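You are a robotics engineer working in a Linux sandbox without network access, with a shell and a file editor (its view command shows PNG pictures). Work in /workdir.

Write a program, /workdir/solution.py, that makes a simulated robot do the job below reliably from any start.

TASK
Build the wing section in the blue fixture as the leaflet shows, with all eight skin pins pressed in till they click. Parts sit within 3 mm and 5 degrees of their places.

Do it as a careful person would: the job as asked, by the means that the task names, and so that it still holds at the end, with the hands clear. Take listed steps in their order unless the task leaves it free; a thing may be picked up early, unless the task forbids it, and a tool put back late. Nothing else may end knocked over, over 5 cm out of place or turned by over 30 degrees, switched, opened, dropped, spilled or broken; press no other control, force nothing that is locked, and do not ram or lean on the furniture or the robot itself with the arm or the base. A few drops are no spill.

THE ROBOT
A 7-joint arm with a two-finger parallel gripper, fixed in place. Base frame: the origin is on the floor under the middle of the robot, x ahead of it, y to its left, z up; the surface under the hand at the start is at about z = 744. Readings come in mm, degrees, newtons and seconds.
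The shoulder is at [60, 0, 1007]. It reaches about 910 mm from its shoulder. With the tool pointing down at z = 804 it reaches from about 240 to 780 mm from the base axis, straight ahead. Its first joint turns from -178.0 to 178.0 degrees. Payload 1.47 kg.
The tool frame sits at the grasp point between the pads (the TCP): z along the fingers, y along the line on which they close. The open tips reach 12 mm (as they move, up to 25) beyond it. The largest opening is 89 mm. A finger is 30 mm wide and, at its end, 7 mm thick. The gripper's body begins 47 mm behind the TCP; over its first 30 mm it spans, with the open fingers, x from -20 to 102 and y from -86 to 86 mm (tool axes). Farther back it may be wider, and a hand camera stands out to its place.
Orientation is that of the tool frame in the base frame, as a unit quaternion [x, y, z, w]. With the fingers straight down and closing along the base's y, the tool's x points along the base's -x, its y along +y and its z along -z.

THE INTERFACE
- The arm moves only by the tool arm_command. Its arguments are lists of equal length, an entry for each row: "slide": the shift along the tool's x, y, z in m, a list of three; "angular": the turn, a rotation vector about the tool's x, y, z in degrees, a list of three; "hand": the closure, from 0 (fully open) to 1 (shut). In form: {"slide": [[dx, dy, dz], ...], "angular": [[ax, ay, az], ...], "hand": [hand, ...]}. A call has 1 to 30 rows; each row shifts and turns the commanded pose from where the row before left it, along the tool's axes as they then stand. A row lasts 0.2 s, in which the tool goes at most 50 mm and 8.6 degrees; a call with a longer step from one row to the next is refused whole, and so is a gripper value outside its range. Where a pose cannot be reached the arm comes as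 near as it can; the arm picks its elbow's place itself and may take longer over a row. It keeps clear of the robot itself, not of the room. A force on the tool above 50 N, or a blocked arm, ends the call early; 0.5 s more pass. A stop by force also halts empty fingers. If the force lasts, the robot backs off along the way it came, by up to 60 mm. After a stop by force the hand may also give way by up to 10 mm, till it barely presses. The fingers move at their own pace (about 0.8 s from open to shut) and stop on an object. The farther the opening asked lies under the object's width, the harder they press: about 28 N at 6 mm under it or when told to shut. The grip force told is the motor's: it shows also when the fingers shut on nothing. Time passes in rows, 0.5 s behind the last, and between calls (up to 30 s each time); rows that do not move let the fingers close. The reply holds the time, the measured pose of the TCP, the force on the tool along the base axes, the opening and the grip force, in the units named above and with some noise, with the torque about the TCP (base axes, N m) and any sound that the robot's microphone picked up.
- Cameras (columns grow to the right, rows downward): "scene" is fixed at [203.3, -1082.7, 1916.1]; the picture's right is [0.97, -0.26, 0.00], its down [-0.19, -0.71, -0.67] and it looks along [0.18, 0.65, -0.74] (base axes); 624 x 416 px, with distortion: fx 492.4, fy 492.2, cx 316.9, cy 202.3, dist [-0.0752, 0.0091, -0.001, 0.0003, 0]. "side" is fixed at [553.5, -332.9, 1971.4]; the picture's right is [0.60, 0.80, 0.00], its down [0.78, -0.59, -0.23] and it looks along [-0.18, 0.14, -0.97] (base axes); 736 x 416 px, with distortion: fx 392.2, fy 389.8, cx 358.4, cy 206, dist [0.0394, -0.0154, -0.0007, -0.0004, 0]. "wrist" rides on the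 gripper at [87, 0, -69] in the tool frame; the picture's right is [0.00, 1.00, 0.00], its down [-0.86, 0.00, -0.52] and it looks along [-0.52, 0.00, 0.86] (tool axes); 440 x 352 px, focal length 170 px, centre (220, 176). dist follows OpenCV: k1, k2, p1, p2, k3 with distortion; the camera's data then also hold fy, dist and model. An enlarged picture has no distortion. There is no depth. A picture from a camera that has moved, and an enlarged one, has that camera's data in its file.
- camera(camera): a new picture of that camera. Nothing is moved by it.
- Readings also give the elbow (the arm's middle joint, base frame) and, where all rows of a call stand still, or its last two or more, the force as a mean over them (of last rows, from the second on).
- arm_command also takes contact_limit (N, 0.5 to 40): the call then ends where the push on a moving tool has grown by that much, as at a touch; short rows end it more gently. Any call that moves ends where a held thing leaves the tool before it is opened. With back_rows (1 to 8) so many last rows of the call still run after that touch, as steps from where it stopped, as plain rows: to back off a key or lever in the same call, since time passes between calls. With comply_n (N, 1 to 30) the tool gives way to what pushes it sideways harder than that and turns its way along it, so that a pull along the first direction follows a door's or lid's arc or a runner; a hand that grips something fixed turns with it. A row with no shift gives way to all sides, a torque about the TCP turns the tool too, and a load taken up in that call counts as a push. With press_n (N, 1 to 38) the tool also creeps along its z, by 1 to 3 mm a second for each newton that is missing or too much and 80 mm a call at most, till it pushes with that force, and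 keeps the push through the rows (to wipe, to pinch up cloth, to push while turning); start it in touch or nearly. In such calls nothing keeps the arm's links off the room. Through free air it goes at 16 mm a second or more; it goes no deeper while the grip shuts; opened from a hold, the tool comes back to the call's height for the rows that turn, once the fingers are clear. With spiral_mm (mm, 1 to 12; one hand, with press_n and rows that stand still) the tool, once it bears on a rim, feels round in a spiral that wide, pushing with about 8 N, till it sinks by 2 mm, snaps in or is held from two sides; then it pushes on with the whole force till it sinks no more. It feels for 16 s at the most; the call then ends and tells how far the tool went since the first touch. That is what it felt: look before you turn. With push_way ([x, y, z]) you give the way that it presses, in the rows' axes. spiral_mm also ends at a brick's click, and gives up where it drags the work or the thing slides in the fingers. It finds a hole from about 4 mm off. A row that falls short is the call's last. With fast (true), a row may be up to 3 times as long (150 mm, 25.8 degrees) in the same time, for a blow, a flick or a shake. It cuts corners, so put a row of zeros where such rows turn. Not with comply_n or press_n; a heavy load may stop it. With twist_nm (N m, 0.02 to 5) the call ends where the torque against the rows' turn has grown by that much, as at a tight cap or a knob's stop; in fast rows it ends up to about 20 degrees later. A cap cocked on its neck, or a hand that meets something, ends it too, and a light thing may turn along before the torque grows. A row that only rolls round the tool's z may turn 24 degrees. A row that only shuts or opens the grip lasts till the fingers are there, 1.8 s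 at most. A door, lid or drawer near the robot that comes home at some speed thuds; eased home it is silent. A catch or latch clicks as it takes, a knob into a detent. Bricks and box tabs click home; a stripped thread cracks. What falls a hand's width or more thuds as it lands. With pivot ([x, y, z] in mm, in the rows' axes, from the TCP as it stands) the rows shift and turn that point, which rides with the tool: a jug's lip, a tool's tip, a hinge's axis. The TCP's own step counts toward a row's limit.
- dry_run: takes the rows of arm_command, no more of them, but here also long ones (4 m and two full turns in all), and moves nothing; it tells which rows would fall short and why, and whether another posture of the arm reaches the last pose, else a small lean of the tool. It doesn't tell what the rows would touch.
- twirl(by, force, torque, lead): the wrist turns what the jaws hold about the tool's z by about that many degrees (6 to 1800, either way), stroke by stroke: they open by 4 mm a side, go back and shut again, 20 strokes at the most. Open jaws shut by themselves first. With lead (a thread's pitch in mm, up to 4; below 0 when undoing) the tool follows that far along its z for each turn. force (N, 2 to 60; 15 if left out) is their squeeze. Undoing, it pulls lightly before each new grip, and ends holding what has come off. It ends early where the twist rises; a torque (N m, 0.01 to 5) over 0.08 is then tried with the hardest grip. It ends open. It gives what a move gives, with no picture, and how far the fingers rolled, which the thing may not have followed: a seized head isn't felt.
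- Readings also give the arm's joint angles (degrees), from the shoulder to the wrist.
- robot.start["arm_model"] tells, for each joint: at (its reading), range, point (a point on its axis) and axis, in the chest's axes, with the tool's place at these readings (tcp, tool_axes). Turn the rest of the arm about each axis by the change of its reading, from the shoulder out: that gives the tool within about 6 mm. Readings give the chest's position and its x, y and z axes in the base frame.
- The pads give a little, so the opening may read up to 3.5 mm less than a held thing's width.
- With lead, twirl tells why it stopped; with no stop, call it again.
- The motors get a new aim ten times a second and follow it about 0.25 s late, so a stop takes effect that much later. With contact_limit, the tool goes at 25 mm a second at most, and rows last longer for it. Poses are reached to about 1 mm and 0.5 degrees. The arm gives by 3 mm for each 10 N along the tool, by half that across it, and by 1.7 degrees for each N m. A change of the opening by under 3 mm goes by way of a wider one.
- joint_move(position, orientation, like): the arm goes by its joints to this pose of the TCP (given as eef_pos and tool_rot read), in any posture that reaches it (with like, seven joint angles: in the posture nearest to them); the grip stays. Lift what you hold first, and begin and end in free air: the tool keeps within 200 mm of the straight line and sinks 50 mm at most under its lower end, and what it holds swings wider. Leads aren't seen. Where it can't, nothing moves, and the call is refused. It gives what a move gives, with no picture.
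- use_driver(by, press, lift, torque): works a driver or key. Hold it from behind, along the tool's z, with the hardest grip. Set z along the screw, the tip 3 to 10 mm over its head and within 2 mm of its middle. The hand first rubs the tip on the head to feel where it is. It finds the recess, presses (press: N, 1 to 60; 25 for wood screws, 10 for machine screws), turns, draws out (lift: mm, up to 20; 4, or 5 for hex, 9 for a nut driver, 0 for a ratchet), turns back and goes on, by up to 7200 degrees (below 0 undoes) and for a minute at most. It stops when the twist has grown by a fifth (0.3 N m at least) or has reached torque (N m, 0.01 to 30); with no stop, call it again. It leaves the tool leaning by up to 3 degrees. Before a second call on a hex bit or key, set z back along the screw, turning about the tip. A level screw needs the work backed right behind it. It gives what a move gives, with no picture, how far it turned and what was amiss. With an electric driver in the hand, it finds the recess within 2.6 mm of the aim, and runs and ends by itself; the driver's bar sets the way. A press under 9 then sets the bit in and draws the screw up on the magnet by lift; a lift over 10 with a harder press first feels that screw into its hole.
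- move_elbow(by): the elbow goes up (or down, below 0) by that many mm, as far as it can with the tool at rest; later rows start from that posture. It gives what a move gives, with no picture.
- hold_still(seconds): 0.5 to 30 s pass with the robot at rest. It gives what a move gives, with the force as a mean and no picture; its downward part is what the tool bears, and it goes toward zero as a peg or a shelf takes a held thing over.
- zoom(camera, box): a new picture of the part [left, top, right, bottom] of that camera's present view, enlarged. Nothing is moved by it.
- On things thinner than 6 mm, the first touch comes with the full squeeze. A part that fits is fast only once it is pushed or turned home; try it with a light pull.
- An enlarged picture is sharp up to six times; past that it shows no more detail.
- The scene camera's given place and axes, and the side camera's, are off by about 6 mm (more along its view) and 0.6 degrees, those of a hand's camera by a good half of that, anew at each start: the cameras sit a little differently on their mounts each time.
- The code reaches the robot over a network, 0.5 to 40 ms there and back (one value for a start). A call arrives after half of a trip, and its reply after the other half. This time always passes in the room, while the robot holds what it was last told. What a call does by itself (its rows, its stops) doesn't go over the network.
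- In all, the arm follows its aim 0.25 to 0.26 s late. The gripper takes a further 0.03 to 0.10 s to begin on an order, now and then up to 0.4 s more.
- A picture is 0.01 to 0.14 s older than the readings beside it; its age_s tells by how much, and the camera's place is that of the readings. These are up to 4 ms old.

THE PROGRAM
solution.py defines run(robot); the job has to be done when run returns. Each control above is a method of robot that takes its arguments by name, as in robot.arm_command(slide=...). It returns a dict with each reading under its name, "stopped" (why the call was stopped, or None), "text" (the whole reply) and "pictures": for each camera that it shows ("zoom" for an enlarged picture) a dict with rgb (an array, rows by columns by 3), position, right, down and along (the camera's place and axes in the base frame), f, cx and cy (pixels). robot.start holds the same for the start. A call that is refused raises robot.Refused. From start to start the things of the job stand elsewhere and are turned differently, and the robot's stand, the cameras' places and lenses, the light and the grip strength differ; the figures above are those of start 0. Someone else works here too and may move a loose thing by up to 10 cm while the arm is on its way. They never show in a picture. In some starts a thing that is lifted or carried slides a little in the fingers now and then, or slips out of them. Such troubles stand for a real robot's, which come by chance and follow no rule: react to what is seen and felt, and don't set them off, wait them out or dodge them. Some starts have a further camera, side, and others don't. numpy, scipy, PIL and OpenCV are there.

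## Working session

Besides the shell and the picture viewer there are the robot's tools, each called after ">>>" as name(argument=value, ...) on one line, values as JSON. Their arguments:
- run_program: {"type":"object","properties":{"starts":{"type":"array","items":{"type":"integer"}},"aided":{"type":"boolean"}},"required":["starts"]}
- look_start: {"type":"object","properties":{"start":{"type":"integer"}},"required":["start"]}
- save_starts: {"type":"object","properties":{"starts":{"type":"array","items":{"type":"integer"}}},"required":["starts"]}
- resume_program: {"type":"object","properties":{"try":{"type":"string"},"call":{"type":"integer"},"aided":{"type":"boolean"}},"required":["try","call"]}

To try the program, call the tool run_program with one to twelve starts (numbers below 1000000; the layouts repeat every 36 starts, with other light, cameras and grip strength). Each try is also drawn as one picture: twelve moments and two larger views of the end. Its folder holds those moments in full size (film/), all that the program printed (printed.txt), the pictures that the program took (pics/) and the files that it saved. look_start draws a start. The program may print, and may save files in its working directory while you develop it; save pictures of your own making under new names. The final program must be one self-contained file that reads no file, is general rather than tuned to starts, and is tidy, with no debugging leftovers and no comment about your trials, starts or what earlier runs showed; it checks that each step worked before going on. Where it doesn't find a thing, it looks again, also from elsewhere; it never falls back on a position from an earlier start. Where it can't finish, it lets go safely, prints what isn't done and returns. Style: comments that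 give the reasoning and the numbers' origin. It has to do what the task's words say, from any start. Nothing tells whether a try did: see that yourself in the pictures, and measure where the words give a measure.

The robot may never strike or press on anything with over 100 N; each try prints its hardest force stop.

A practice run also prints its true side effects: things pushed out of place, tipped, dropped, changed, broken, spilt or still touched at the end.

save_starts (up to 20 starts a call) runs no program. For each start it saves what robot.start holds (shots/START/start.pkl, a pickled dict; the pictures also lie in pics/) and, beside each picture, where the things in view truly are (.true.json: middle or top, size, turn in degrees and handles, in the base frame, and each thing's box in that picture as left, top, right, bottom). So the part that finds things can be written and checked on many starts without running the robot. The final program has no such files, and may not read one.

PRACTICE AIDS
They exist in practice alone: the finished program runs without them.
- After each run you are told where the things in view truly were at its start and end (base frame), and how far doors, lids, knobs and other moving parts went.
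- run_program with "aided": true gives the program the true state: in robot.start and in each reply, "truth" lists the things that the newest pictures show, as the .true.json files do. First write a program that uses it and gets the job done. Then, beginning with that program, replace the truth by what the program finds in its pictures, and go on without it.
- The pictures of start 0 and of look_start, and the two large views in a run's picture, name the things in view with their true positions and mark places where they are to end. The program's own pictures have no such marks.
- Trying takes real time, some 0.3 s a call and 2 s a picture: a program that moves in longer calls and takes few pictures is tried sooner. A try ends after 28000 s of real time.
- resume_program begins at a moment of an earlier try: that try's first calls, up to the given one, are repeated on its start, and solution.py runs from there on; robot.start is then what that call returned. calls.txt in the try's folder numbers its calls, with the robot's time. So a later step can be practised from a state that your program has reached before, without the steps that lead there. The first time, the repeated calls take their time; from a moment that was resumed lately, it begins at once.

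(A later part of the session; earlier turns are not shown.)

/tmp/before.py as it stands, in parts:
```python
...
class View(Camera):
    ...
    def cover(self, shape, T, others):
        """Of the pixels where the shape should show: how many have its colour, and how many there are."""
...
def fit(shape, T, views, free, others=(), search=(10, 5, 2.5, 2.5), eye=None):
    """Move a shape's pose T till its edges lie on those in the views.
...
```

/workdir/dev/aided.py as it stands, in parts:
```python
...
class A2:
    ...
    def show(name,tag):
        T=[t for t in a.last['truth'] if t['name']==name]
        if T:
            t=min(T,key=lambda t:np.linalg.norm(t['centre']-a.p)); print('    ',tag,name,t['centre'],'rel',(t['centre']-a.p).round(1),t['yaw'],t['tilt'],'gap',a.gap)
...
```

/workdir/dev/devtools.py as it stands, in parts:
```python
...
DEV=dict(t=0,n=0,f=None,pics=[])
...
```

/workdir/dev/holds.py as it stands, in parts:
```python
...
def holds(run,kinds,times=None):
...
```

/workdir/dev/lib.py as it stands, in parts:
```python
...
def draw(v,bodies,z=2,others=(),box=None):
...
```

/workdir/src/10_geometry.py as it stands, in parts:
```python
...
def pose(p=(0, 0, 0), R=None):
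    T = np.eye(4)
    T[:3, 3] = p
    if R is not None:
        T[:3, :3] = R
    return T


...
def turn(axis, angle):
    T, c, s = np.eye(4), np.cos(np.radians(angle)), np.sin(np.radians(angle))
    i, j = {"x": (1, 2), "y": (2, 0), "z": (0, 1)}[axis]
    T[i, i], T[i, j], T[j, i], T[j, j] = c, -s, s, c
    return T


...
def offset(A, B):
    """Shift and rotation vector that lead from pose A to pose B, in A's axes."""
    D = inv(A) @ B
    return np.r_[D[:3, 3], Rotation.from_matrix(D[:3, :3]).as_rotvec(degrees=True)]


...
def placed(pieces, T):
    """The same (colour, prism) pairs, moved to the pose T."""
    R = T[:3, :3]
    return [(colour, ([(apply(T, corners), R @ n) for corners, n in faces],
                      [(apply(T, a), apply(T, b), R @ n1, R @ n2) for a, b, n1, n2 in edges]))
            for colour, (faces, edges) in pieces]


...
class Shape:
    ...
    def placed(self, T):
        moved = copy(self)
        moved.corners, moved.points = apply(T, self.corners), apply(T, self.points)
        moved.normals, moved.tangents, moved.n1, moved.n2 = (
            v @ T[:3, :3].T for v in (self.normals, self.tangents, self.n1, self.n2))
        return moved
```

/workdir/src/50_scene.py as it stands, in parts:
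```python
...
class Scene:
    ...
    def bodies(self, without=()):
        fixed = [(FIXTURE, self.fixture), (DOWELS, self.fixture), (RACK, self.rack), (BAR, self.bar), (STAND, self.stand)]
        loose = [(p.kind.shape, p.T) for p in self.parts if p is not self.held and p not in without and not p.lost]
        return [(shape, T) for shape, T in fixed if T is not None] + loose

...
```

```bash
cd /workdir; cat dev/lg.sh; dev/lg.sh 037_start63 "hold|scanned|truth-est|SETBACK" 200 | tail -60; echo; dev/lg.sh 037_start35 "search|bench|SETBACK|Stop" 220 | tail -30; cat dev/t5.py; cat dev/holds.py; cat dev/devtools.py
```

```text
#!/bin/bash
# usage: lg.sh run_start  [grep -E pattern]
sed -e 's/stopped in row \([0-9]*\): the force on the tool changed.*/STOP/' /workdir/runs/$1/log.txt | grep -E "${2:-.}" | cut -c1-${3:-170}
103.8  truth-est 1.18 0.64 1.03 -45.00 0
108.3  truth-est 1.89 -0.32 1.65 -45.00 0
113.3 hold -0.05 0.12 -0.3 0.04 -0.4 -0.02 0.83
113.3  truth-est 1.04 -0.35 1.38 -45.00 0
117.1 hold -0.13 0.01 -0.12 0.02 -0.07 0.03 0.89
117.1  truth-est 1.55 0.54 1.61 -45.00 0
122.7 hold -0.01 -0.03 -0.16 0.02 -0.28 -0.03 0.90
122.7  truth-est 1.36 0.25 1.03 -45.00 0
128.6  truth-est 1.14 0.66 0.71 -45.00 0
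131.3  truth-est 1.82 -0.25 1.65 -45.00 0
136.3 hold -0.09 0.17 -0.27 0.03 -0.25 -0.05 0.85
136.3  truth-est 2.07 0.22 1.42 -45.00 0
140.1 hold 0.05 0.07 0.07 0.01 -0.07 0. 0.85
140.1  truth-est 1.98 0.11 1.75 -45.00 1
145.7  scanned 0.86 0.01 -0.71 0.02 0.12 -0.03 0.83 0.86
145.7 hold 0.85 -0.15 -0.78 0.01 0.02 -0. 0.86
145.7  truth-est 0.8 -0.53 0.76 -45.00 0
152.0  truth-est 1.28 -0.49 0.78 -45.00 0
155.0  truth-est 0.4 0.11 0.89 49.00 0
160.1 hold -0.02 0.1 -0.12 0.01 -0.04 0.05 1.00
160.1  truth-est 0.23 0.14 0.75 49.00 0
165.9 hold 0.06 -0.04 -0.08 -0. 0.2 -0.1 0.98
165.9  truth-est -0.43 -0.64 0.28 -45.00 0
171.0 hold -0.04 0.04 0.07 0. -0.16 0.02 1.00
171.0  truth-est 0.02 0.19 0.5 -45.00 0
177.2  truth-est 0.27 -0.08 0.07 -45.00 0
181.0  truth-est -0.03 -0.74 1.03 44.00 0
186.0 hold 0.32 0.26 -0.36 0.01 -0.04 -0.01 0.98
186.0  truth-est 0.24 0.18 0.56 43.00 1
190.8 hold 0.04 0.01 -0.17 0. 0.08 0.04 0.96
190.8  truth-est 0.82 -0.6 0.52 135.00 1
195.9 hold -0.04 -0.14 0.15 -0.01 0.04 -0.02 0.99
195.9  truth-est 0.93 -0.27 0.58 135.00 0
202.3  truth-est 0.8 -0.56 -0.02 135.00 0
205.8  truth-est 0.22 0.38 1.72 63.00 0
211.3  scanned 1.14 0.08 14.25 -0. 3.31 0.01 0.84 0.92
211.3 hold 0.92 0.09 14.33 0. 3.16 0.01 0.92
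211.3  truth-est -0.38 0.5 17.56 63.00 0
214.7 SETBACK the stringer does not lie between the fingers as planned
238.0  truth-est -0.21 -0.45 1.16 63.00 0
241.7  truth-est -0.77 -0.09 1.33 52.00 0
246.8 hold -0.13 0.06 0.1 0. -0.25 0.09 0.80
246.8  truth-est -0.1 -0.13 1.13 52.00 0
251.4  scanned 1.21 0.13 13.17 0. 2.59 -0.03 0.93 0.97
251.4 hold 1.33 0.17 13.16 0. 2.64 -0.08 0.97
251.4  truth-est -1.05 -0.02 15.41 -45.00 0
254.5 hold 0.05 0.05 -0.18 -0. 0.13 -0. 0.98
254.5  truth-est -1.19 0.23 15.42 -45.00 2
260.5  truth-est 0.33 0.34 0.38 -45.00 0
265.4  truth-est -0.69 -0.54 1.16 63.00 0
270.6  scanned 0.12 0.07 10.08 0. 1.94 -0.01 0.90 0.97
270.6 hold 0.07 0.08 10.12 0. 1.76 -0.02 0.97
270.6  truth-est -0.85 -0.71 10.54 63.00 0
275.2 hold -0. 0.09 -0.17 -0.01 0.26 -0.05 0.95
275.2  truth-est -1.1 -0.4 10.51 -45.00 2
278.9 hold -0. 0.05 -0.09 -0. -0.18 -0. 0.98
278.9  truth-est -0.26 -0.19 10.49 -45.00 2
285.0  truth-est 0.15 -0.08 0.33 -45.00 0
286.2  truth-est 0.31 0.4 0.53 -45.00 0
287.4  truth-est 0.13 -0.1 0.32 -45.00 0

13.4 bench -202.5 382.5 -612.5 582.5 
13.4 search white 0.92, 195, -66, -12 , 0.76, 371, -64, -12 , 0.34, 369, 156, -12 , 0.19, 228, -69, -12  
26.5 search green 0.79, -10, 265, -12 , 0.65, -10, 231, -12 , 0.6, 10, 265, -12 , 0.56, -10, 197, -12  
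26.5 search white 0.79, -0, -457, -13 , 0.41, -31, -399, -12 , 0.38, 30, -302, -12 , 0.19, -30, -179, -12  
26.5 search white 0.98, -3, -355, -12 , 0.3, -70, -273, -12 , 0.26, 126, -396, -12  
26.5 search gold 0.95, -44, 380, -6 , 0.86, -32, 491, -6 , 0.48, -147, 559, -6 , 0.42, 79, 427, -6  
26.5 search polished 0.9, -31, -173, -12 , 0.6, -168, -157, -12 , 0.47, 105, -189, -12 , 0.38, 133, -191, -12  
33.8 bench -202.5 382.5 -612.5 582.5 
33.8 search polished 0.34, 130, -427, -12 , 0.09, 309, -423, -12 , 0.08, -151, -384, -12  
38.5 bench -202.5 382.5 -612.5 582.5 
38.5 search polished 0.34, 130, -427, -12 , 0.09, 309, -423, -12 , 0.08, -151, -384, -12  
43.0 bench -202.5 497.5 -612.5 582.5 
43.0 search polished 0.21, 348, -513, -12 , 0.2, 316, -456, -12 , 0.12, 221, -459, -12  
47.7 bench -202.5 502.5 -612.5 582.5 
47.7 search polished 0.21, 348, -513, -12 , 0.2, 316, -456, -12 , 0.13, 303, 243, -12  
51.5 bench -202.5 502.5 -612.5 582.5 
51.5 search polished 0.21, 348, -513, -12 , 0.2, 316, -456, -12 , 0.13, 303, 243, -12  
54.6 bench -202.5 502.5 -612.5 582.5 
54.6 search polished 0.21, 348, -513, -12 , 0.2, 316, -456, -12 , 0.13, 303, 243, -12  
exec(open('dev/lib.py').read())
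def rjob(run,k=-1):
    R=runviews(run)
    if isinstance(k,float): k=min(range(len(R)),key=lambda i:abs(R[i]['t']-k))
    sc=rscene(R[k]); job=Job(FakeRobot(0)); sc.arm=job.arm; job.scene=sc; sc.extent=(-202,380,-612,582)
    for p in sc.parts:
        if p.kind is RIB and p.seat is None: p.rest=min([sc.rack@s for s in SLOTS],key=lambda T:norm(offset(T,p.T)))
        if p.kind is PIN and p.seat is None: p.rest=min([sc.bar@s for s in SOCKETS],key=lambda T:norm(offset(T,p.T)))
    return job,sc
def sim(job,kind,n=6):
    "play the planner with ideal outcomes"
    sc=job.scene; sc.held=None
    for _ in range(n):
        if not job.open_seats(kind): print('done'); return
        seat=job.open_seats(kind)[0]; t=time.time()
        try: g=job.choose(kind,seat)
        except GiveUp as e: print('GIVEUP',round(time.time()-t)); return
        print('%4.1f'%(time.time()-t),end=' '); devgrasp(job,g); p=g.part; p.T=g.outcome if g.purpose=='aside' else g.goal; p.tried.append(g.grip.cost)
        if g.purpose=='seat': p.seat=g.goal
        if g.purpose!='aside' or slant(p.T[:3,2])<1 and kind not in (RIB,PIN): p.rest=p.T
def setT(sc,p,xyz,z):
    p.T=min([q for q in [p.T]],key=id)
if __name__=='__main__':
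    for a in sys.argv[1:]:
        run,t,kind=a.split(':'); print('==',a); job,sc=rjob(run,float(t)); sim(job,KINDS[kind],9)
exec(open('dev/lib.py').read())
CEN={'rib':(11.3,0,25),'spar':(0,0,18),'stringer':(0,0,0),'skin':(0,0,14.5),'pin':(0,0,11.5)}
def holds(run,kinds,times=None):
    L=[l.split() for l in open(f'runs/{run}/log.txt')]; H={}
    for i,l in enumerate(L[:-1]):
        if l[1]=='hold' and L[i+1][1]=='truth-est': H[float(l[0])]=(np.array(l[2:8],float),float(l[8]),np.array(L[i+1][2:5],float),L[i+1][-1])
    for r in runviews(run):
        t=round(r['t'],1); held=[p for p in r['parts'] if p[3]]
        if t in H and held and held[0][0] in kinds and (times is None or t in times) and norm(H[t][2])<30:
            v=rview(r); sc=rscene(r); d,score,err,tilt=H[t]; pads,before=v.tool@shift(z=18),v.tool@sc.grip
            T=pads@nudge(d)@inv(pads)@before; c=apply(T,CEN[held[0][0]])+T[:3,:3]@err
            yield t,v,sc,pads,before,c,score,err,tilt
CASES=[('011_start17',(88.3,)),('012_start37',(109.1,)),('012_start44',(238.9,159.7)),('013_start48',(241.3,258.8)),('013_start49',(344.8,348.6,350.7,339.1,318.0))]
if __name__=='__main__':
  ims=[]
  for run,times in CASES:
    for t,v,sc,pads,before,c,score,err,tilt in holds(run,('rib',),times):
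        part=sc.held; others=sc.bodies([part]); local=inv(pads)@before; shape=RIB.shape.placed(local); out=[]
        for dz in (0,5,10,15):
          for ry in (0,-5,5):
            f,s,_=fit(shape,pads@nudge(np.array([0,0,dz,0,ry,0.])),[v],(3,.3,4,.15,3,.15),others,(8,4,2.5,2.5,2.5)); T=f@local
            out.append((round(float(s),2),(T[:3,:3].T@(c-apply(T,CEN['rib'])))[[0,2]].round(1),round(float(slant(T[:3,2]))),f))
        out.sort(key=lambda o:-o[0]); print(run,t,'f',round(v.f),'old',score,err[[0,2]],tilt,'|',*[' '.join(map(str,o[:3]))+';' for o in out[:5]])
        if t in (348.6,241.3): ims.append(draw(v,[(shape,out[0][3])],3,others,(150,0,290,352)))
  show(ims,2)
# ---- dev only
import pickle,re
np.set_printoptions(suppress=True,linewidth=220,precision=2)
DEV=dict(t=0,n=0,f=None,pics=[])
def devlog(*a):
    s=re.sub(r'[ ()\[\]]+|\.(?=[,\]])',' ',' '.join(('%.2f'%x if isinstance(x,float) else str(x)) for x in a).replace('np.float64','').replace('array','')).replace(' ,',',')
    if DEV.get('echo'): print(s); return
    if DEV['f'] is None: DEV['f']=open('log.txt','w')
    DEV['f'].write('%.1f %s\n'%(DEV['t'],s)); DEV['f'].flush()
def devnote(arm,r):
    DEV['t']=r['time_s']; DEV['truth']=r.get('truth')
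    skip=('time_s','eef_pos','tool_rot','contact_force','wrist_torque','finger_gap','gripper_force','joint angles','elbow','chest position','chest axes',"joints allow a turn about the tool's z of",'mean force','stops so far')
    ex=[l for l in r['text'].split('\n') if l.split(':')[0] not in skip and 'as much as was asked' not in l]
    if ex: devlog('   TEXT',ex)
def devpic(scene,view,shot):
    DEV['n']+=1
    if scene.fixture is not None:
        pickle.dump(dict(t=DEV['t'],shot={k:v for k,v in shot.items() if k!='rgb'},T=view.T,tool=view.tool,gap=scene.arm.gap,cast=view.cast,fixture=scene.fixture,rack=scene.rack,bar=scene.bar,stand=scene.stand,
          parts=[(p.kind.name,p.T,p.seat is not None,p is scene.held) for p in scene.parts],grip=scene.grip,mount=scene.mount,eye=scene.eye,bias=scene.bias,n=DEV['n']),open('views.pkl','ab'))
def devtruth(job,part,T=None):
    T=part.T if T is None else T
    L=[t for t in DEV.get('truth') or [] if t['name'].split()[-1].replace('panel','skin')==part.kind.name]
    if L:
        c=apply(T,{'rib':(11.3,0,25),'spar':(0,0,18),'stringer':(0,0,0),'skin':(0,0,14.5),'pin':(0,0,11.5)}[part.kind.name])
        t=min(L,key=lambda t:norm(t['centre']-c)); devlog('      truth-est',T[:3,:3].T@(t['centre']-c),t['yaw'],t['tilt'])
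def devgrasp(job,g):
    direct=g.purpose=='seat'
    F=inv(job.scene.fixture); d=offset(g.grip.T,g.grip.start)
    devlog('plan' if direct else str(g.purpose).upper(), g.part.kind.name, apply(F,g.part.T[:3,3]).round(), 'grip', g.grip.T[:3,3].round(), 'z', g.grip.T[:3,2].round(1), 'w', g.grip.width, 'roll', round(norm(d[3:])), 'slant', round(float(slant(-g.above(0)[:3,2]))), 'open', round(g.opening), 'cost', float(g.cost), *(() if direct or g.goal is None else ('drag' if g.grip.drag else 'carry', apply(F,g.goal[:3,3]).round())))
DROP=dict(p={},most={},n={},last=None,limit=3200)
def devstop(job,kind):
    if DEV['t']>DROP['limit']: print('DEV TIME LIMIT'); return True
    names=[k.name for k in STEPS]
    return DROP['last'] and names.index(kind.name)>names.index(DROP['last'])
def devdrop(job,where,route=None):
    if 'rng' not in DROP: DROP['rng']=np.random.default_rng(int(abs(np.sum(job.robot.start['pictures']['wrist']['rgb'].astype(np.int64))))+DROP.get('salt',0))
    part=job.scene.held
    if part is None or part.kind.name not in DROP['p']: return
    name=part.kind.name
    if DROP['n'].get(name,0)>=DROP['most'].get(name,1): return
    if id(part) in DROP.setdefault('done',[]) or DROP['rng'].random()>DROP['p'][name]*(dict(lift=.3,socket=0,glide=.8,travel=.8)[where] if name=='pin' else 0.6 if where=='lift' else 1): return
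    arm=job.arm; DROP['n'][name]=DROP['n'].get(name,0)+1; DROP['done'].append(id(part))
    if where=='socket': return
    if where=='glide': arm.move(pose(route*DROP['rng'].uniform(0,1))@arm.aim,step=30)
    elif route:
        s=DROP['rng'].uniform(.05,1); q=arm.joints+s*(route[0][1]-arm.joints); T=arm.forward(q)[0]; arm.swing(T,q)
    if name in DROP.get('roll',()):
        P=arm.T@job.scene.grip; arm.move(P@turn('x',DROP['rng'].choice([-35,35]))@inv(P)@arm.aim)
    devlog('DROP',part.kind.name,where,apply(inv(job.scene.fixture),(arm.T@job.scene.grip)[:3,3]).round())
    arm.fingers(job.width+DROP['rng'].uniform(3,8)); arm.wait(0.5); arm.fingers(0); job.check_hold(); raise Setback('injected drop: still held')
def devraise():
    import traceback; traceback.print_exc(file=__import__('sys').stdout)
```

```bash
cd /workdir; export OMP_NUM_THREADS=1 OPENBLAS_NUM_THREADS=1; cat > dev/z1.py <<'E'
exec(open('dev/holds.py').read().split("CASES=")[0])
ims=[]
for t,v,sc,pads,before,c,score,err,tilt in holds('037_start63',('stringer',),(211.3,251.4,270.6)):
    part=sc.held; others=sc.bodies([part]); local=inv(pads)@before; shape=part.kind.shape.placed(local)
    print(t,v.f,v.w,v.h,len(part.kind.shape.points))
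    down=-pads[2,:3]*(1,0,1)
    free=(3,0.3,2,0.15,2,0.15)
    fits=[fit(shape,pads,[v],np.minimum(free,.5),others,(8,4,2.5,2.5,2.5))]
    b=[DEV['bloom']]
    for sl,p in [(0,0)]+list(product((4,8,12,16),(0,-4,4))):
        fits.append(fit(shape,pads@pose(sl*down)@turn('y',p),[v],free,others,(8,4,2.5,2.5))); b.append(DEV['bloom'])
    for f,bb in zip(fits,b):
        cov=v.cover(shape,f[0],others); print('  ',offset(pads,f[0]).round(1),round(f[1],3),'bloom',round(bb,2),'cover',cov,round(cov[0]/cov[1],3),'share',round(2*f[1]-cov[0]/cov[1],3))
    best=max(fits,key=lambda f:f[1])
    if t<260: ims+= [draw(v,[(shape,fits[0][0])],2,others),draw(v,[(shape,best[0])],2,others)]
show(ims,2)
E
python3 dev/z1.py; sed -n 1,269p src/20_models.py
```

```text
211.3 179.5 440 352 356
   [-0.2  0.   0.1  0.  -0.1 -0. ] 0.839 bloom -0.26 cover [6449. 6454.] 0.999 share 0.679
   [-0.  -0.   0.4 -0.  -0.8  0. ] 0.843 bloom -0.11 cover [6317. 6321.] 0.999 share 0.688
   [ 0.2  0.   3.6  0.  -0.   0. ] 0.837 bloom 0.2 cover [6209. 6209.] 1.0 share 0.674
   [ 0.4 -0.   2.9 -0.  -1.4  0. ] 0.85 bloom 0.25 cover [6144. 6148.] 0.999 share 0.7
   [ 0.1  0.   4.4 -0.   1.5 -0. ] 0.811 bloom 0.13 cover [6107. 6107.] 1.0 share 0.621
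   [ 0.4  0.   6.9 -0.   0.6  0. ] 0.832 bloom 0.56 cover [5806. 5806.] 1.0 share 0.664
   [ 0.6  0.   6.3  0.  -1.1  0. ] 0.844 bloom 0.64 cover [5921. 5921.] 1.0 share 0.688
   [ 0.3  0.1  7.7 -0.   1.9  0. ] 0.842 bloom 0.49 cover [5856. 5856.] 1.0 share 0.683
   [ 0.6  0.1 10.3  0.   1.4  0. ] 0.879 bloom 0.84 cover [5648. 5648.] 1.0 share 0.757
   [ 0.3 -0.1 10.6 -0.  -2.2 -0.1] 0.777 bloom 0.7 cover [5393. 5393.] 1.0 share 0.553
   [ 0.6  0.1 11.  -0.   2.6  0. ] 0.886 bloom 0.82 cover [5591. 5591.] 1.0 share 0.771
   [ 0.9  0.1 13.7  0.   1.9  0. ] 0.88 bloom 1.2 cover [5433. 5433.] 1.0 share 0.759
   [ 0.1 -0.3 14.8 -0.  -3.1 -0.1] 0.723 bloom 0.74 cover [5036. 5036.] 1.0 share 0.447
   [ 0.9  0.1 14.3  0.   3.2  0. ] 0.919 bloom 1.18 cover [5478. 5478.] 1.0 share 0.838
251.4 178.5 440 352 356
   [ 0.1  0.  -0.   0.   0.  -0. ] 0.933 bloom -0.08 cover [6257. 6482.] 0.965 share 0.9
   [ 0.1  0.  -0.2 -0.   0.  -0. ] 0.934 bloom -0.11 cover [6262. 6492.] 0.965 share 0.904
   [ 0.4  0.1  3.2  0.   0.9 -0.1] 0.938 bloom 0.27 cover [6159. 6350.] 0.97 share 0.906
   [ 0.4  0.1  2.5  0.   0.2 -0. ] 0.948 bloom 0.21 cover [6019. 6161.] 0.977 share 0.92
   [ 0.3  0.1  3.9 -0.   1.7 -0.1] 0.947 bloom 0.3 cover [6110. 6284.] 0.972 share 0.921
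   [ 0.6  0.1  6.5  0.   1.7 -0.1] 0.959 bloom 0.59 cover [5858. 5965.] 0.982 share 0.936
   [ 0.7  0.1  5.8  0.   0.9 -0.1] 0.944 bloom 0.55 cover [5901. 6016.] 0.981 share 0.908
   [ 0.6  0.1  7.1 -0.   2.3 -0.1] 0.953 bloom 0.67 cover [5808. 5900.] 0.984 share 0.921
   [ 0.9  0.2  9.8  0.   2.2 -0.1] 0.954 bloom 0.93 cover [5732. 5815.] 0.986 share 0.921
   [ 0.1  0.1  9.2  0.   1.  -0. ] 0.954 bloom 0.88 cover [5500. 5577.] 0.986 share 0.923
   [ 0.9  0.2 10.5 -0.   3.1 -0.1] 0.962 bloom 0.95 cover [5685. 5752.] 0.988 share 0.935
   [ 1.3  0.2 13.2  0.   2.6 -0.1] 0.975 bloom 1.26 cover [5430. 5466.] 0.993 share 0.956
   [ 0.2  0.1 12.9  0.   1.1 -0. ] 0.937 bloom 1.22 cover [5412. 5468.] 0.99 share 0.884
   [ 1.3  0.2 13.8 -0.   3.4 -0.1] 0.972 bloom 1.33 cover [5384. 5409.] 0.995 share 0.949
270.6 191.0 440 352 356
   [-0.   0.   0.  -0.  -0.2 -0. ] 0.904 bloom -0.28 cover [8673. 8692.] 0.998 share 0.81
   [ 0.1  0.   0.5 -0.  -0.5 -0. ] 0.899 bloom -0.17 cover [8517. 8534.] 0.998 share 0.8
   [-1.3  0.   2.1  0.  -0.7 -0. ] 0.902 bloom 0.14 cover [8344. 8346.] 1.0 share 0.804
   [-0.   0.   2.5  0.  -1.4 -0. ] 0.924 bloom 0.29 cover [8341. 8343.] 1.0 share 0.848
   [-0.   0.   4.4 -0.   1.3 -0. ] 0.904 bloom 0.15 cover [8443. 8443.] 1.0 share 0.807
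   [ 0.1  0.   6.7 -0.   0.9  0. ] 0.906 bloom 0.59 cover [8071. 8071.] 1.0 share 0.812
   [ 0.4  0.1  5.9  0.  -0.6 -0. ] 0.919 bloom 0.63 cover [8171. 8171.] 1.0 share 0.838
   [-0.   0.   7.6 -0.   1.8 -0. ] 0.915 bloom 0.54 cover [7891. 7891.] 1.0 share 0.83
   [ 0.1  0.1 10.1  0.   1.8 -0. ] 0.968 bloom 0.85 cover [7412. 7412.] 1.0 share 0.936
   [ 0.4  0.1  9.4  0.   0.2 -0. ] 0.942 bloom 0.92 cover [7605. 7605.] 1.0 share 0.885
   [-0.1  0.  11.  -0.   2.7  0. ] 0.955 bloom 0.83 cover [7340. 7340.] 1.0 share 0.909
   [ 0.1  0.1 13.5  0.   2.3  0. ] 0.967 bloom 1.21 cover [7292. 7292.] 1.0 share 0.934
   [ 0.2 -0.3 14.7 -0.  -2.6 -0.2] 0.783 bloom 0.72 cover [6989. 6989.] 1.0 share 0.566
   [-0.1  0.1 14.3 -0.   3.5  0. ] 0.967 bloom 1.16 cover [7229. 7229.] 1.0 share 0.935
# ---------------------------------------------------------------- the kit
# All sizes were measured in close-up pictures. The fixture's frame lies on top of its plate, midway
# between the dowels: x runs from the ribs' noses (the brass bar's side) to their tails, y along the span.

STATIONS = (-96, -48, 0, 48, 96)  # the combs' slots
HOLES = (-72, -24, 24, 72)  # the pin holes along a spar
PLATE = [("blue", box(-109.6, 131.6, -149.5, 149.5, -12, 0))]
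PLATE += [("blue", prism([(s * 123.2, 0), (s * 148, 0), (s * 148, 50), (s * 125.9, 50), (s * 123.2, 47.3)], 0, -31.9, 31.9))
          for s in (-1, 1)]
TEETH = [("grey", prism([(a, 0), (b, 0), (b, 8), (b - 1.3, 11.8), (a + 1.3, 11.8), (a, 8)], 0, x - 7.9, x + 7.9))
         for x in (-60, 60)
         for a, b in zip((-115,) + tuple(y + 3.7 for y in STATIONS), tuple(y - 3.7 for y in STATIONS) + (115,))]
FIXTURE = Shape(PLATE + TEETH + [(None, box(-39, -29, -116, 116, 0, 7))], step=5)


def notch(x, half, floor):
    """A notch in a rib's top edge, with its lead-in chamfers, from tail to nose."""
    return [(x + half + 1.45, 50), (x + half, 48), (x + half, floor), (x - half, floor), (x - half, 48), (x - half - 1.45, 50)]


RIB_OUTLINE = ([(-102.8, 16), (-99.8, 6.7), (-94.6, 1.9), (-88, 0), (-39.6, 0), (-39.6, 8.7), (-28.4, 8.7), (-28.4, 0),
                (127.8, 0), (127.8, 5), (117, 17), (103, 29.5), (85.6, 42.2)]
               + notch(60, 7.5, 32) + notch(20, 6.4, 38) + notch(-20, 6.4, 38) + notch(-60, 7.5, 32)
               + [(-81.7, 45.8), (-94, 36.9), (-100.8, 25.8)])
RIB_HOLES = ((-84, 20.7, 8.4), (0, 21, 10.3), (39, 21, 10.3), (90, 17, 8.4))
RIB_BODY = [("green", prism(RIB_OUTLINE, 1, -2.95, 2.95))]
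RIB_BODY += [("green", mark(circle(*hole, n=12), 1, 2.95 * s, s)) for hole in RIB_HOLES for s in (-1, 1)]

SPAR_SLOTS = [(x + dx, z) for x in STATIONS for dx, z in ((-3.5, 0), (-3.5, 18), (3.5, 18), (3.5, 0))]
SPAR_OUTLINE = [(-122, 36), (-122, 0)] + SPAR_SLOTS + [(122, 0), (122, 36)]
SPAR_BODY = [("polished", prism(SPAR_OUTLINE, 1, -7.05, 7.05))]
SPAR_BODY += [("polished", mark(circle(x, 0, 2.5, 8), 2, 36)) for x in HOLES]

STRINGER_BODY = [("gold", box(-122, 122, -6, 6, -6, 6))]

SKIN_OUTLINE = [(s * x, s * y) for s in (-1, 1)
                for x, y in ((122, -69), (122, -18), (148, -12), (148, 12), (122, 18), (122, 69))]
SKIN_BODY = [("white", prism(SKIN_OUTLINE, 2, 0, 3)), ("red", prism(circle(0, 0, 10.9), 2, 3, 27))]
SKIN_BODY += [("white", mark(circle(x, y, 2.6, 8), 2, 3)) for x in HOLES for y in (-60, 60)]
SKIN_BODY += [("white", mark(circle(x, 0, 3.5, 10), 2, 3)) for x in (-136, 136)]

# A pin's origin is its shoulder, which ends up on the skin.
PIN_BODY = [("grey", cone(-13.9, -10.8, 0.7, 2)), ("grey", cone(-10.8, 0, 2, 2)), ("orange", cone(0, 26.1, 5.95, 5.95, 20)),
            ("orange", cone(26.1, 28.1, 5.95, 4.35)), ("grey", cone(28.1, 34.1, 3, 3)), ("grey", cone(34.1, 36.7, 4.45, 4.45))]

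# The rib rack and the pin bar have their origins on the bench; SLOTS and SOCKETS are what stands in them.
SLOTS = [shift(0, y, 8) for y in (-68, -34, 0, 34, 68)]
TEETH_TOP = 21.5
RACK_BODY = [("white", box(-79.6, 99.8, -83.9, 83.9, 0, 8))]
RACK_BODY += [("white", box(x - 7.9, x + 7.9, max(y - 13.5, -84), min(y + 13.5, 84), 8, TEETH_TOP))
              for x in (-60, 80) for y in (-85, -51, -17, 17, 51, 85)]
SOCKETS = [shift(36 * (i - 3.5), 0, 20.3) for i in range(8)]
BAR_BODY = [("white", box(-146, 146, -14, 14, 0, 20.3))]
RACK, BAR = Shape(RACK_BODY), Shape(BAR_BODY)
BENCH = Shape([(None, box(-1500, 1500, -1500, 1500, -10, 0))])
DOWELS = Shape([(None, prism(circle(0, y, 3, 8), 2, 50, 64)) for y in (-136, 136)])
# The leaflet's board, 420 x 300, leans back by 30 degrees from its front edge (the origin).
STAND = Shape([("white", prism([(0, 0), (0, 5), (148, 266), (175, 266), (175, 0)], 1, -210, 210))], step=10)


def tip_depth(gap):
    """How far the finger tips reach beyond the TCP: they swing on 55 mm links, from 25 to 12 when wide open."""
    return np.sqrt(55 ** 2 - (gap / 2 - 8.85) ** 2) - 30


@lru_cache(maxsize=None)
def hand_shape(gap):
    """The gripper in the tool's frame: the body, the box on its back, the wrist, the finger plates and their links."""
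    g, tip, wide = gap / 2, tip_depth(gap), 53 + 0.37 * gap
    pieces = [box(-30, 30, -wide, wide, -90, -47), box(-38, 38, -wide, wide, -160, -90), box(-53, 0, -17, 17, -113, -76),
              box(-50, 50, -50, 50, -300, -160)]
    # Lines across the broad faces, so that a standing pin can't get in between the edges unnoticed.
    lines = [(10, wide, -47), (20, wide, -47), (53, 17, -88), (53, 17, -100)] + [(30, wide, z) for z in (-58, -69, -80)]
    pieces += [mark(rectangle(x, y), 2, z) for x, y, z in lines + [(38, wide, z) for z in range(-150, -90, 12)]]
    link = [(g, tip - 7), (g + 13.5, tip - 7), (g + 14, tip - 35), (g + 18, tip - 48), (wide, -47), (g, -47)]
    for s in (-1, 1):
        pieces += [box(-15.5, 15.5, s * g, s * (g + 7.5), tip - 40, tip), prism([(s * y, z) for y, z in link], 0, -10, 10)]
    return Shape([("black", piece) for piece in pieces], step=3)


CAMERA_HOUSING = Shape([("black", box(70, 102, -25, 25, -100, -58))], step=6)


def hand_points(T, gap):
    """Points all over the hand at the pose T, to test its room with."""
    return apply(T, np.vstack([hand_shape(round(gap)).points, CAMERA_HOUSING.points]))


def fingers_down(width=0):
    """The tool's pose with the tips at the origin, when the fingers are that far apart."""
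    return turn("x", 180) @ shift(z=-tip_depth(width))


class Grip:
    """A way to hold a part: the tool's pose T in the part's frame, and the width between the pads."""

    def __init__(self, T, width, cost, sink=0, drag=False):
        self.T, self.width, self.cost = T, width, cost
        self.start, self.span = T, width  # the pose that the open hand comes to, and what lies between its fingers
        self.sink = sink  # it goes this much deeper if nothing stops it
        self.drag = drag  # too weak or too far off balance to lift the part
        self.way = None  # the heading in which a poke pushes
        self.topple = False  # it holds the part upside down, only to lay it on its side


def top_grips(x, floor, yaw, width, cost, tilts=(0, 10, -10, 20, -20, 30, -30), drag=False):
    """Grips from above: the pads are at x along the part and reach down to the height `floor`.

    The camera is on the part's +x side before the turn by yaw. Tilted grips reach farther.
    """
    return [Grip(shift(x, 0, floor + 15.5 * abs(np.sin(np.radians(tilt)))) @ turn("z", yaw) @ turn("y", tilt)
                 @ fingers_down(width), width, cost, drag=drag) for tilt in tilts]


def rolled_grips(x, top, width, cost, most, tilts):
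    """Grips that come down at an angle to a part's sides and turn it about its bottom edge as they shut.

    They stand up a part that leans; the pads slide readily, as their friction cone is only about 20 degrees wide.
    The open tips must pass the top edge by `overlap`.
    """
    grips = []
    for roll, overlap in ((12, 22), (12, 14), (22, 14), (30, 12), (30, 7), (40, 12), (40, 7)):
        if roll > most:
            break
        span = width * np.cos(np.radians(roll)) + 2 * top * np.sin(np.radians(roll))
        floor = top * np.cos(np.radians(roll)) - overlap - (25 - tip_depth(span + 7))
        for yaw, side in ((0, 1), (0, -1), (180, 1), (180, -1)):
            for grip in top_grips(x, floor, yaw, width, cost + roll / 6 + 12 / overlap + (yaw > 0) * np.sign(x) / 2, tilts):
                grip.start, grip.span = turn("x", side * roll) @ grip.T, span
                grips.append(grip)
    return grips


def corner_grip(T, tilt, width, cost):
    """A grip for a part that has fallen over with T's x axis down; the pads' corners reach down to T's origin.

    The fingers lean by `tilt` from the part's own vertical, so they can both take it and stand it up.
    """
    return Grip(T @ turn("y", -tilt) @ shift(-15.5) @ turn("z", 180) @ fingers_down(width), width, cost, sink=2)


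DRAG_TILTS = (0, 25, -25, 45, -45)  # a hand that leans far draws in what lies at the end of its reach


def side_grips(x, half, width, cost, tilts=(0, 25, -25), drag=False):
    """Grips across the height of a part that lies on its side, the tips 1 mm short of the bench."""
    return [Grip(shift(0, 0, width / 2) @ turn("x", 90 * s) @ grip.T, width, cost, drag=drag)
            for s in (1, -1) for yaw in (0, 180) for grip in top_grips(x, 1 - half, yaw, width, cost, tilts)]


def bottom_grips(places, top, floors, width):
    """Grips on the bottom edge of a part that has landed on its top."""
    over, grips = shift(z=top) @ turn("x", 180), []
    for x, cost in places:
        grips += [grip for floor in floors for yaw in (0, 180)
                  for grip in top_grips(x, floor, yaw, width, cost + floor / 20, (0, 20, -20))]
        grips += rolled_grips(x, top, width, cost + 1, 40, (0, 15, -15))
    for grip in grips:
        grip.T, grip.start, grip.topple = over @ grip.T, over @ grip.start, True
    return grips


def pokes(part):
    """Not grips at all, but places beside a part from which the shut fingers can push it.

    Leaning over it they draw in what is out of reach; with a corner they push a pin along what it has rolled against.
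    """
    points, grips = apply(part.T, part.kind.shape.points[::2]), []
    for yaw in range(0, 360, 15):
        at = shift(*part.middle()[:2], points[:, 2].min() + 2) @ turn("z", heading(part.T[:, part.kind.axis]) + yaw)
        x, y, z = apply(inv(at), points).T
        ahead, rear = abs(y) < 22, np.argmin(x)
        if x[ahead].min() > -35:
            options = [(shift(np.min((x - z * np.tan(np.radians(tilt)))[ahead]) - 7, aside), tilt)
                       for tilt in (0, 20, 35, 50) for aside in ((0, y[rear] + 9, y[rear] - 9) if part.kind is PIN else (0,))]
        else:  # from its end a long part goes straight only before the flat of a finger
            options = [(shift(x[rear] - 19) @ turn("z", side) @ shift(back), tilt)
                       for side in (90, -90) for back in (15, 5) for tilt in (0, 20, 35) if yaw % 180 == 0]
        if part.kind is PIN:
            options += [(shift(x[rear] - 19, y[rear] + side * lap) @ turn("z", 90 * side), 0)
                        for side in (1, -1) for lap in (2, 5)]
        for corner, tilt in options:
            grips.append(corner_grip(inv(part.T) @ at @ corner, -tilt, 0, 9 + 3 * (x[ahead].min() < -35)))
            grips[-1].sink, grips[-1].drag, grips[-1].way = 0, True, heading(at[:, 0])
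    return grips


class Kind:
    """What the program knows about one sort of part."""

    def __init__(self, name, body, colour, grips, handles, seats, turns, lead, top, early=0.0, rolls=(0,), axis=0, step=3.0):
        self.name, self.shape, self.colour = name, Shape(body, step), colour
        self.grips = grips  # to put it in with
        self.handles = handles  # only to move it about on the bench
        self.seats = seats  # in the fixture's frame
        self.turns = [turn("z", a) for a in turns]  # turns about the vertical that leave it the same
        self.rolls, self.axis = rolls, axis  # the same about its long axis (0: x, 2: z)
        self.lead = lead  # from first meeting its guides to its seat
        self.top = top  # where it can be pressed on
        self.early = early  # it stands by itself this far above its seat and can be pushed home from there
        self.proof = 0.5 if axis else 0.6  # a fit that scores more is real; a pin's few edge points score less
        self.middle = self.shape.points[self.shape.colours == colour].mean(0)
        self.ridge = np.array([(x, 0, top) for x in (range(-100, 101, 2) if axis == 0 else [0])])


def rib_kind():
    """Held 25 mm behind its middle, a rib shows its tail to the camera. Lying flat, it can be held by the middle tooth."""
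    grips = [grip for x, floor, cost in ((25, 24, 0), (5, 24, 1), (45, 24, 1), (-15, 24, 1.5), (-40, 24, 2), (25, 39, 3),
                                         (-15, 39, 4), (70, 14, 4), (-78, 14, 5), (100, 8, 7))
             for yaw in (0, 180) for grip in top_grips(x, floor, yaw, 6, cost + yaw / 180)]
    grips += [grip for x, top, cost in ((25, 50, 0), (0, 50, 0.5), (-25, 50, 1), (-85, 42, 4), (100, 36, 6))
              for grip in rolled_grips(x, top, 6, cost + 1, 22, (0, 15, -15))]
    grips += [corner_grip(shift(0, s * depth, 39.5 + (5 + depth) * np.tan(np.radians(tilt))) @ turn("z", 90 * s),
                          tilt, 27.2, cost)
              for s in (1, -1) for depth, tilt, cost in ((2, 30, 2), (2, 40, 2.5), (0, 50, 4.5))]
    handles = [grip for x in (10, 0, 25, -15, 40, -30, 54, -44, 68, -58) for grip in side_grips(x, 3, 50, ((x - 10) / 25) ** 2)]
    handles += bottom_grips([(x, abs(x - 10) / 25) for x in (10, 35, -15, 60, -55, 85, -75)], 50, (24, 39), 6)
    return Kind("rib", RIB_BODY, "green", grips, handles, [shift(0, y, 0) for y in STATIONS], (0,), lead=12, top=50)


def spar_kind():
    """At 24 mm from the middle the fingers go down between two ribs and the camera sees the spar's end.

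    From about 70 mm off the middle its weight begins to turn it between the pads.
    """
    grips = [grip for x in range(-78, 79, 6) for floor in (10, 19) for s in (1, -1)
             for grip in top_grips(x, floor, 90 - 90 * s, 14, (x / 40) ** 2 + (s * x < 20) + (floor - 10) / 10)]
    grips += [grip for x in (-72, -48, -24, 0, 24, 48, 72)
              for grip in rolled_grips(x, 36, 14, (x / 40) ** 2, 40, (0, 15, -15, 30, -30))]
    handles = [grip for x in (0, 24, -24, 48, -48) for grip in side_grips(x, 7, 36, (x / 24) ** 2)]
    handles += bottom_grips([(x, (x / 40) ** 2) for x in (0, 24, -24, 66, -66)], 36, (19, 26), 14)
    handles += [grip for x in (-124, -110, -90, -70, 70, 90, 110, 124)
                for grip in side_grips(x, 7, 36, 6 + abs(x) / 50, DRAG_TILTS, drag=True)]
    handles += [grip for x in (-112, -96, -48, 0, 48, 96, 112) for floor in (10, 29) for yaw in (0, 180)
                for grip in top_grips(x, floor, yaw, 14, abs(x) / 50 + floor / 15, DRAG_TILTS, drag=True)]
    return Kind("spar", SPAR_BODY, "polished", grips, handles, [shift(x, 0, 14) @ turn("z", 90) for x in (60, -60)], (0, 180),
                lead=36, top=36, early=20)


def stringer_kind():
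    grips = [grip for x in (-78, -66, -48, -24, 0, 24, 48, 66, 78) for s in (1, -1)
             for grip in top_grips(x, -3.5, 90 - 90 * s, 12, (x / 50) ** 2 + 2 * (s * x < 20))]
    handles = [grip for x in (-124, -112, -96, -48, 0, 48, 96, 112, 124) for floor in (-3.5, 3) for yaw in (0, 180)
               for grip in top_grips(x, floor, yaw, 12, abs(x) / 50 + 3 * (floor > 0), DRAG_TILTS, drag=True)]
    return Kind("stringer", STRINGER_BODY, "gold", grips, handles, [shift(x, 0, 44) @ turn("z", 90) for x in (20, -20)],
                (0, 180), lead=12, top=6, rolls=(0, 90, 180, 270))


def skin_kind():
    grips = [grip for yaw in range(0, 360, 30) for grip in top_grips(0, 7, yaw, 22, 0.5 * (yaw % 180 > 0))]
    return Kind("skin", SKIN_BODY, "white", grips, [], [shift(0, 0, 50) @ turn("z", 90)], (0, 180), lead=14, top=3, step=4)


def pin_kind():
    grips = [grip for yaw in range(0, 360, 45) for grip in top_grips(0, 5, yaw, 12, 0)]
    grips += [corner_grip(shift(5, 0, z), tilt, 12, 2) for tilt, z in ((30, 17), (40, 20))]
    # One that has rolled against something is taken near one end, or between both ends by the edge of the pads.
    ways = [(x, 0, 0, 0, 12, abs(x - 13) / 8) for x in (13, 24, 2, 33, -7)] + [(-19, 0, 0, 0, 4, 5), (47, 0, 0, 0, 9, 5)]
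    ways += [(11.5, y, 90 + skew, 0, 51, 4 + abs(y) / 4 + abs(skew) / 5)
             for y in (0, 7, -7, 10, -10, 13, -13) for skew in (0, 12, -12)]
    ways += [(12, 0, yaw, tilt, width, cost) for yaw, width, cost in ((0, 12, 0), (90, 51, 4)) for tilt in (25, -25, 45, -45)]
    handles = [Grip(turn("y", -90) @ shift(x, y, -5) @ turn("z", yaw + half) @ turn("y", tilt) @ shift(-15.5 * np.sign(tilt))
                    @ fingers_down(width), width, cost) for x, y, yaw, tilt, width, cost in ways for half in (0, 180)]
    return Kind("pin", PIN_BODY, "orange", grips, handles, [shift(x, y, 53) for y in HOLES[::-1] for x in (60, -60)],
                range(0, 360, 45), lead=14, top=37, early=4, rolls=range(0, 360, 2), axis=2, step=1.5)


# In the leaflet's order.
STEPS = RIB, SPAR, STRINGER, SKIN, PIN = rib_kind(), spar_kind(), stringer_kind(), skin_kind(), pin_kind()
```

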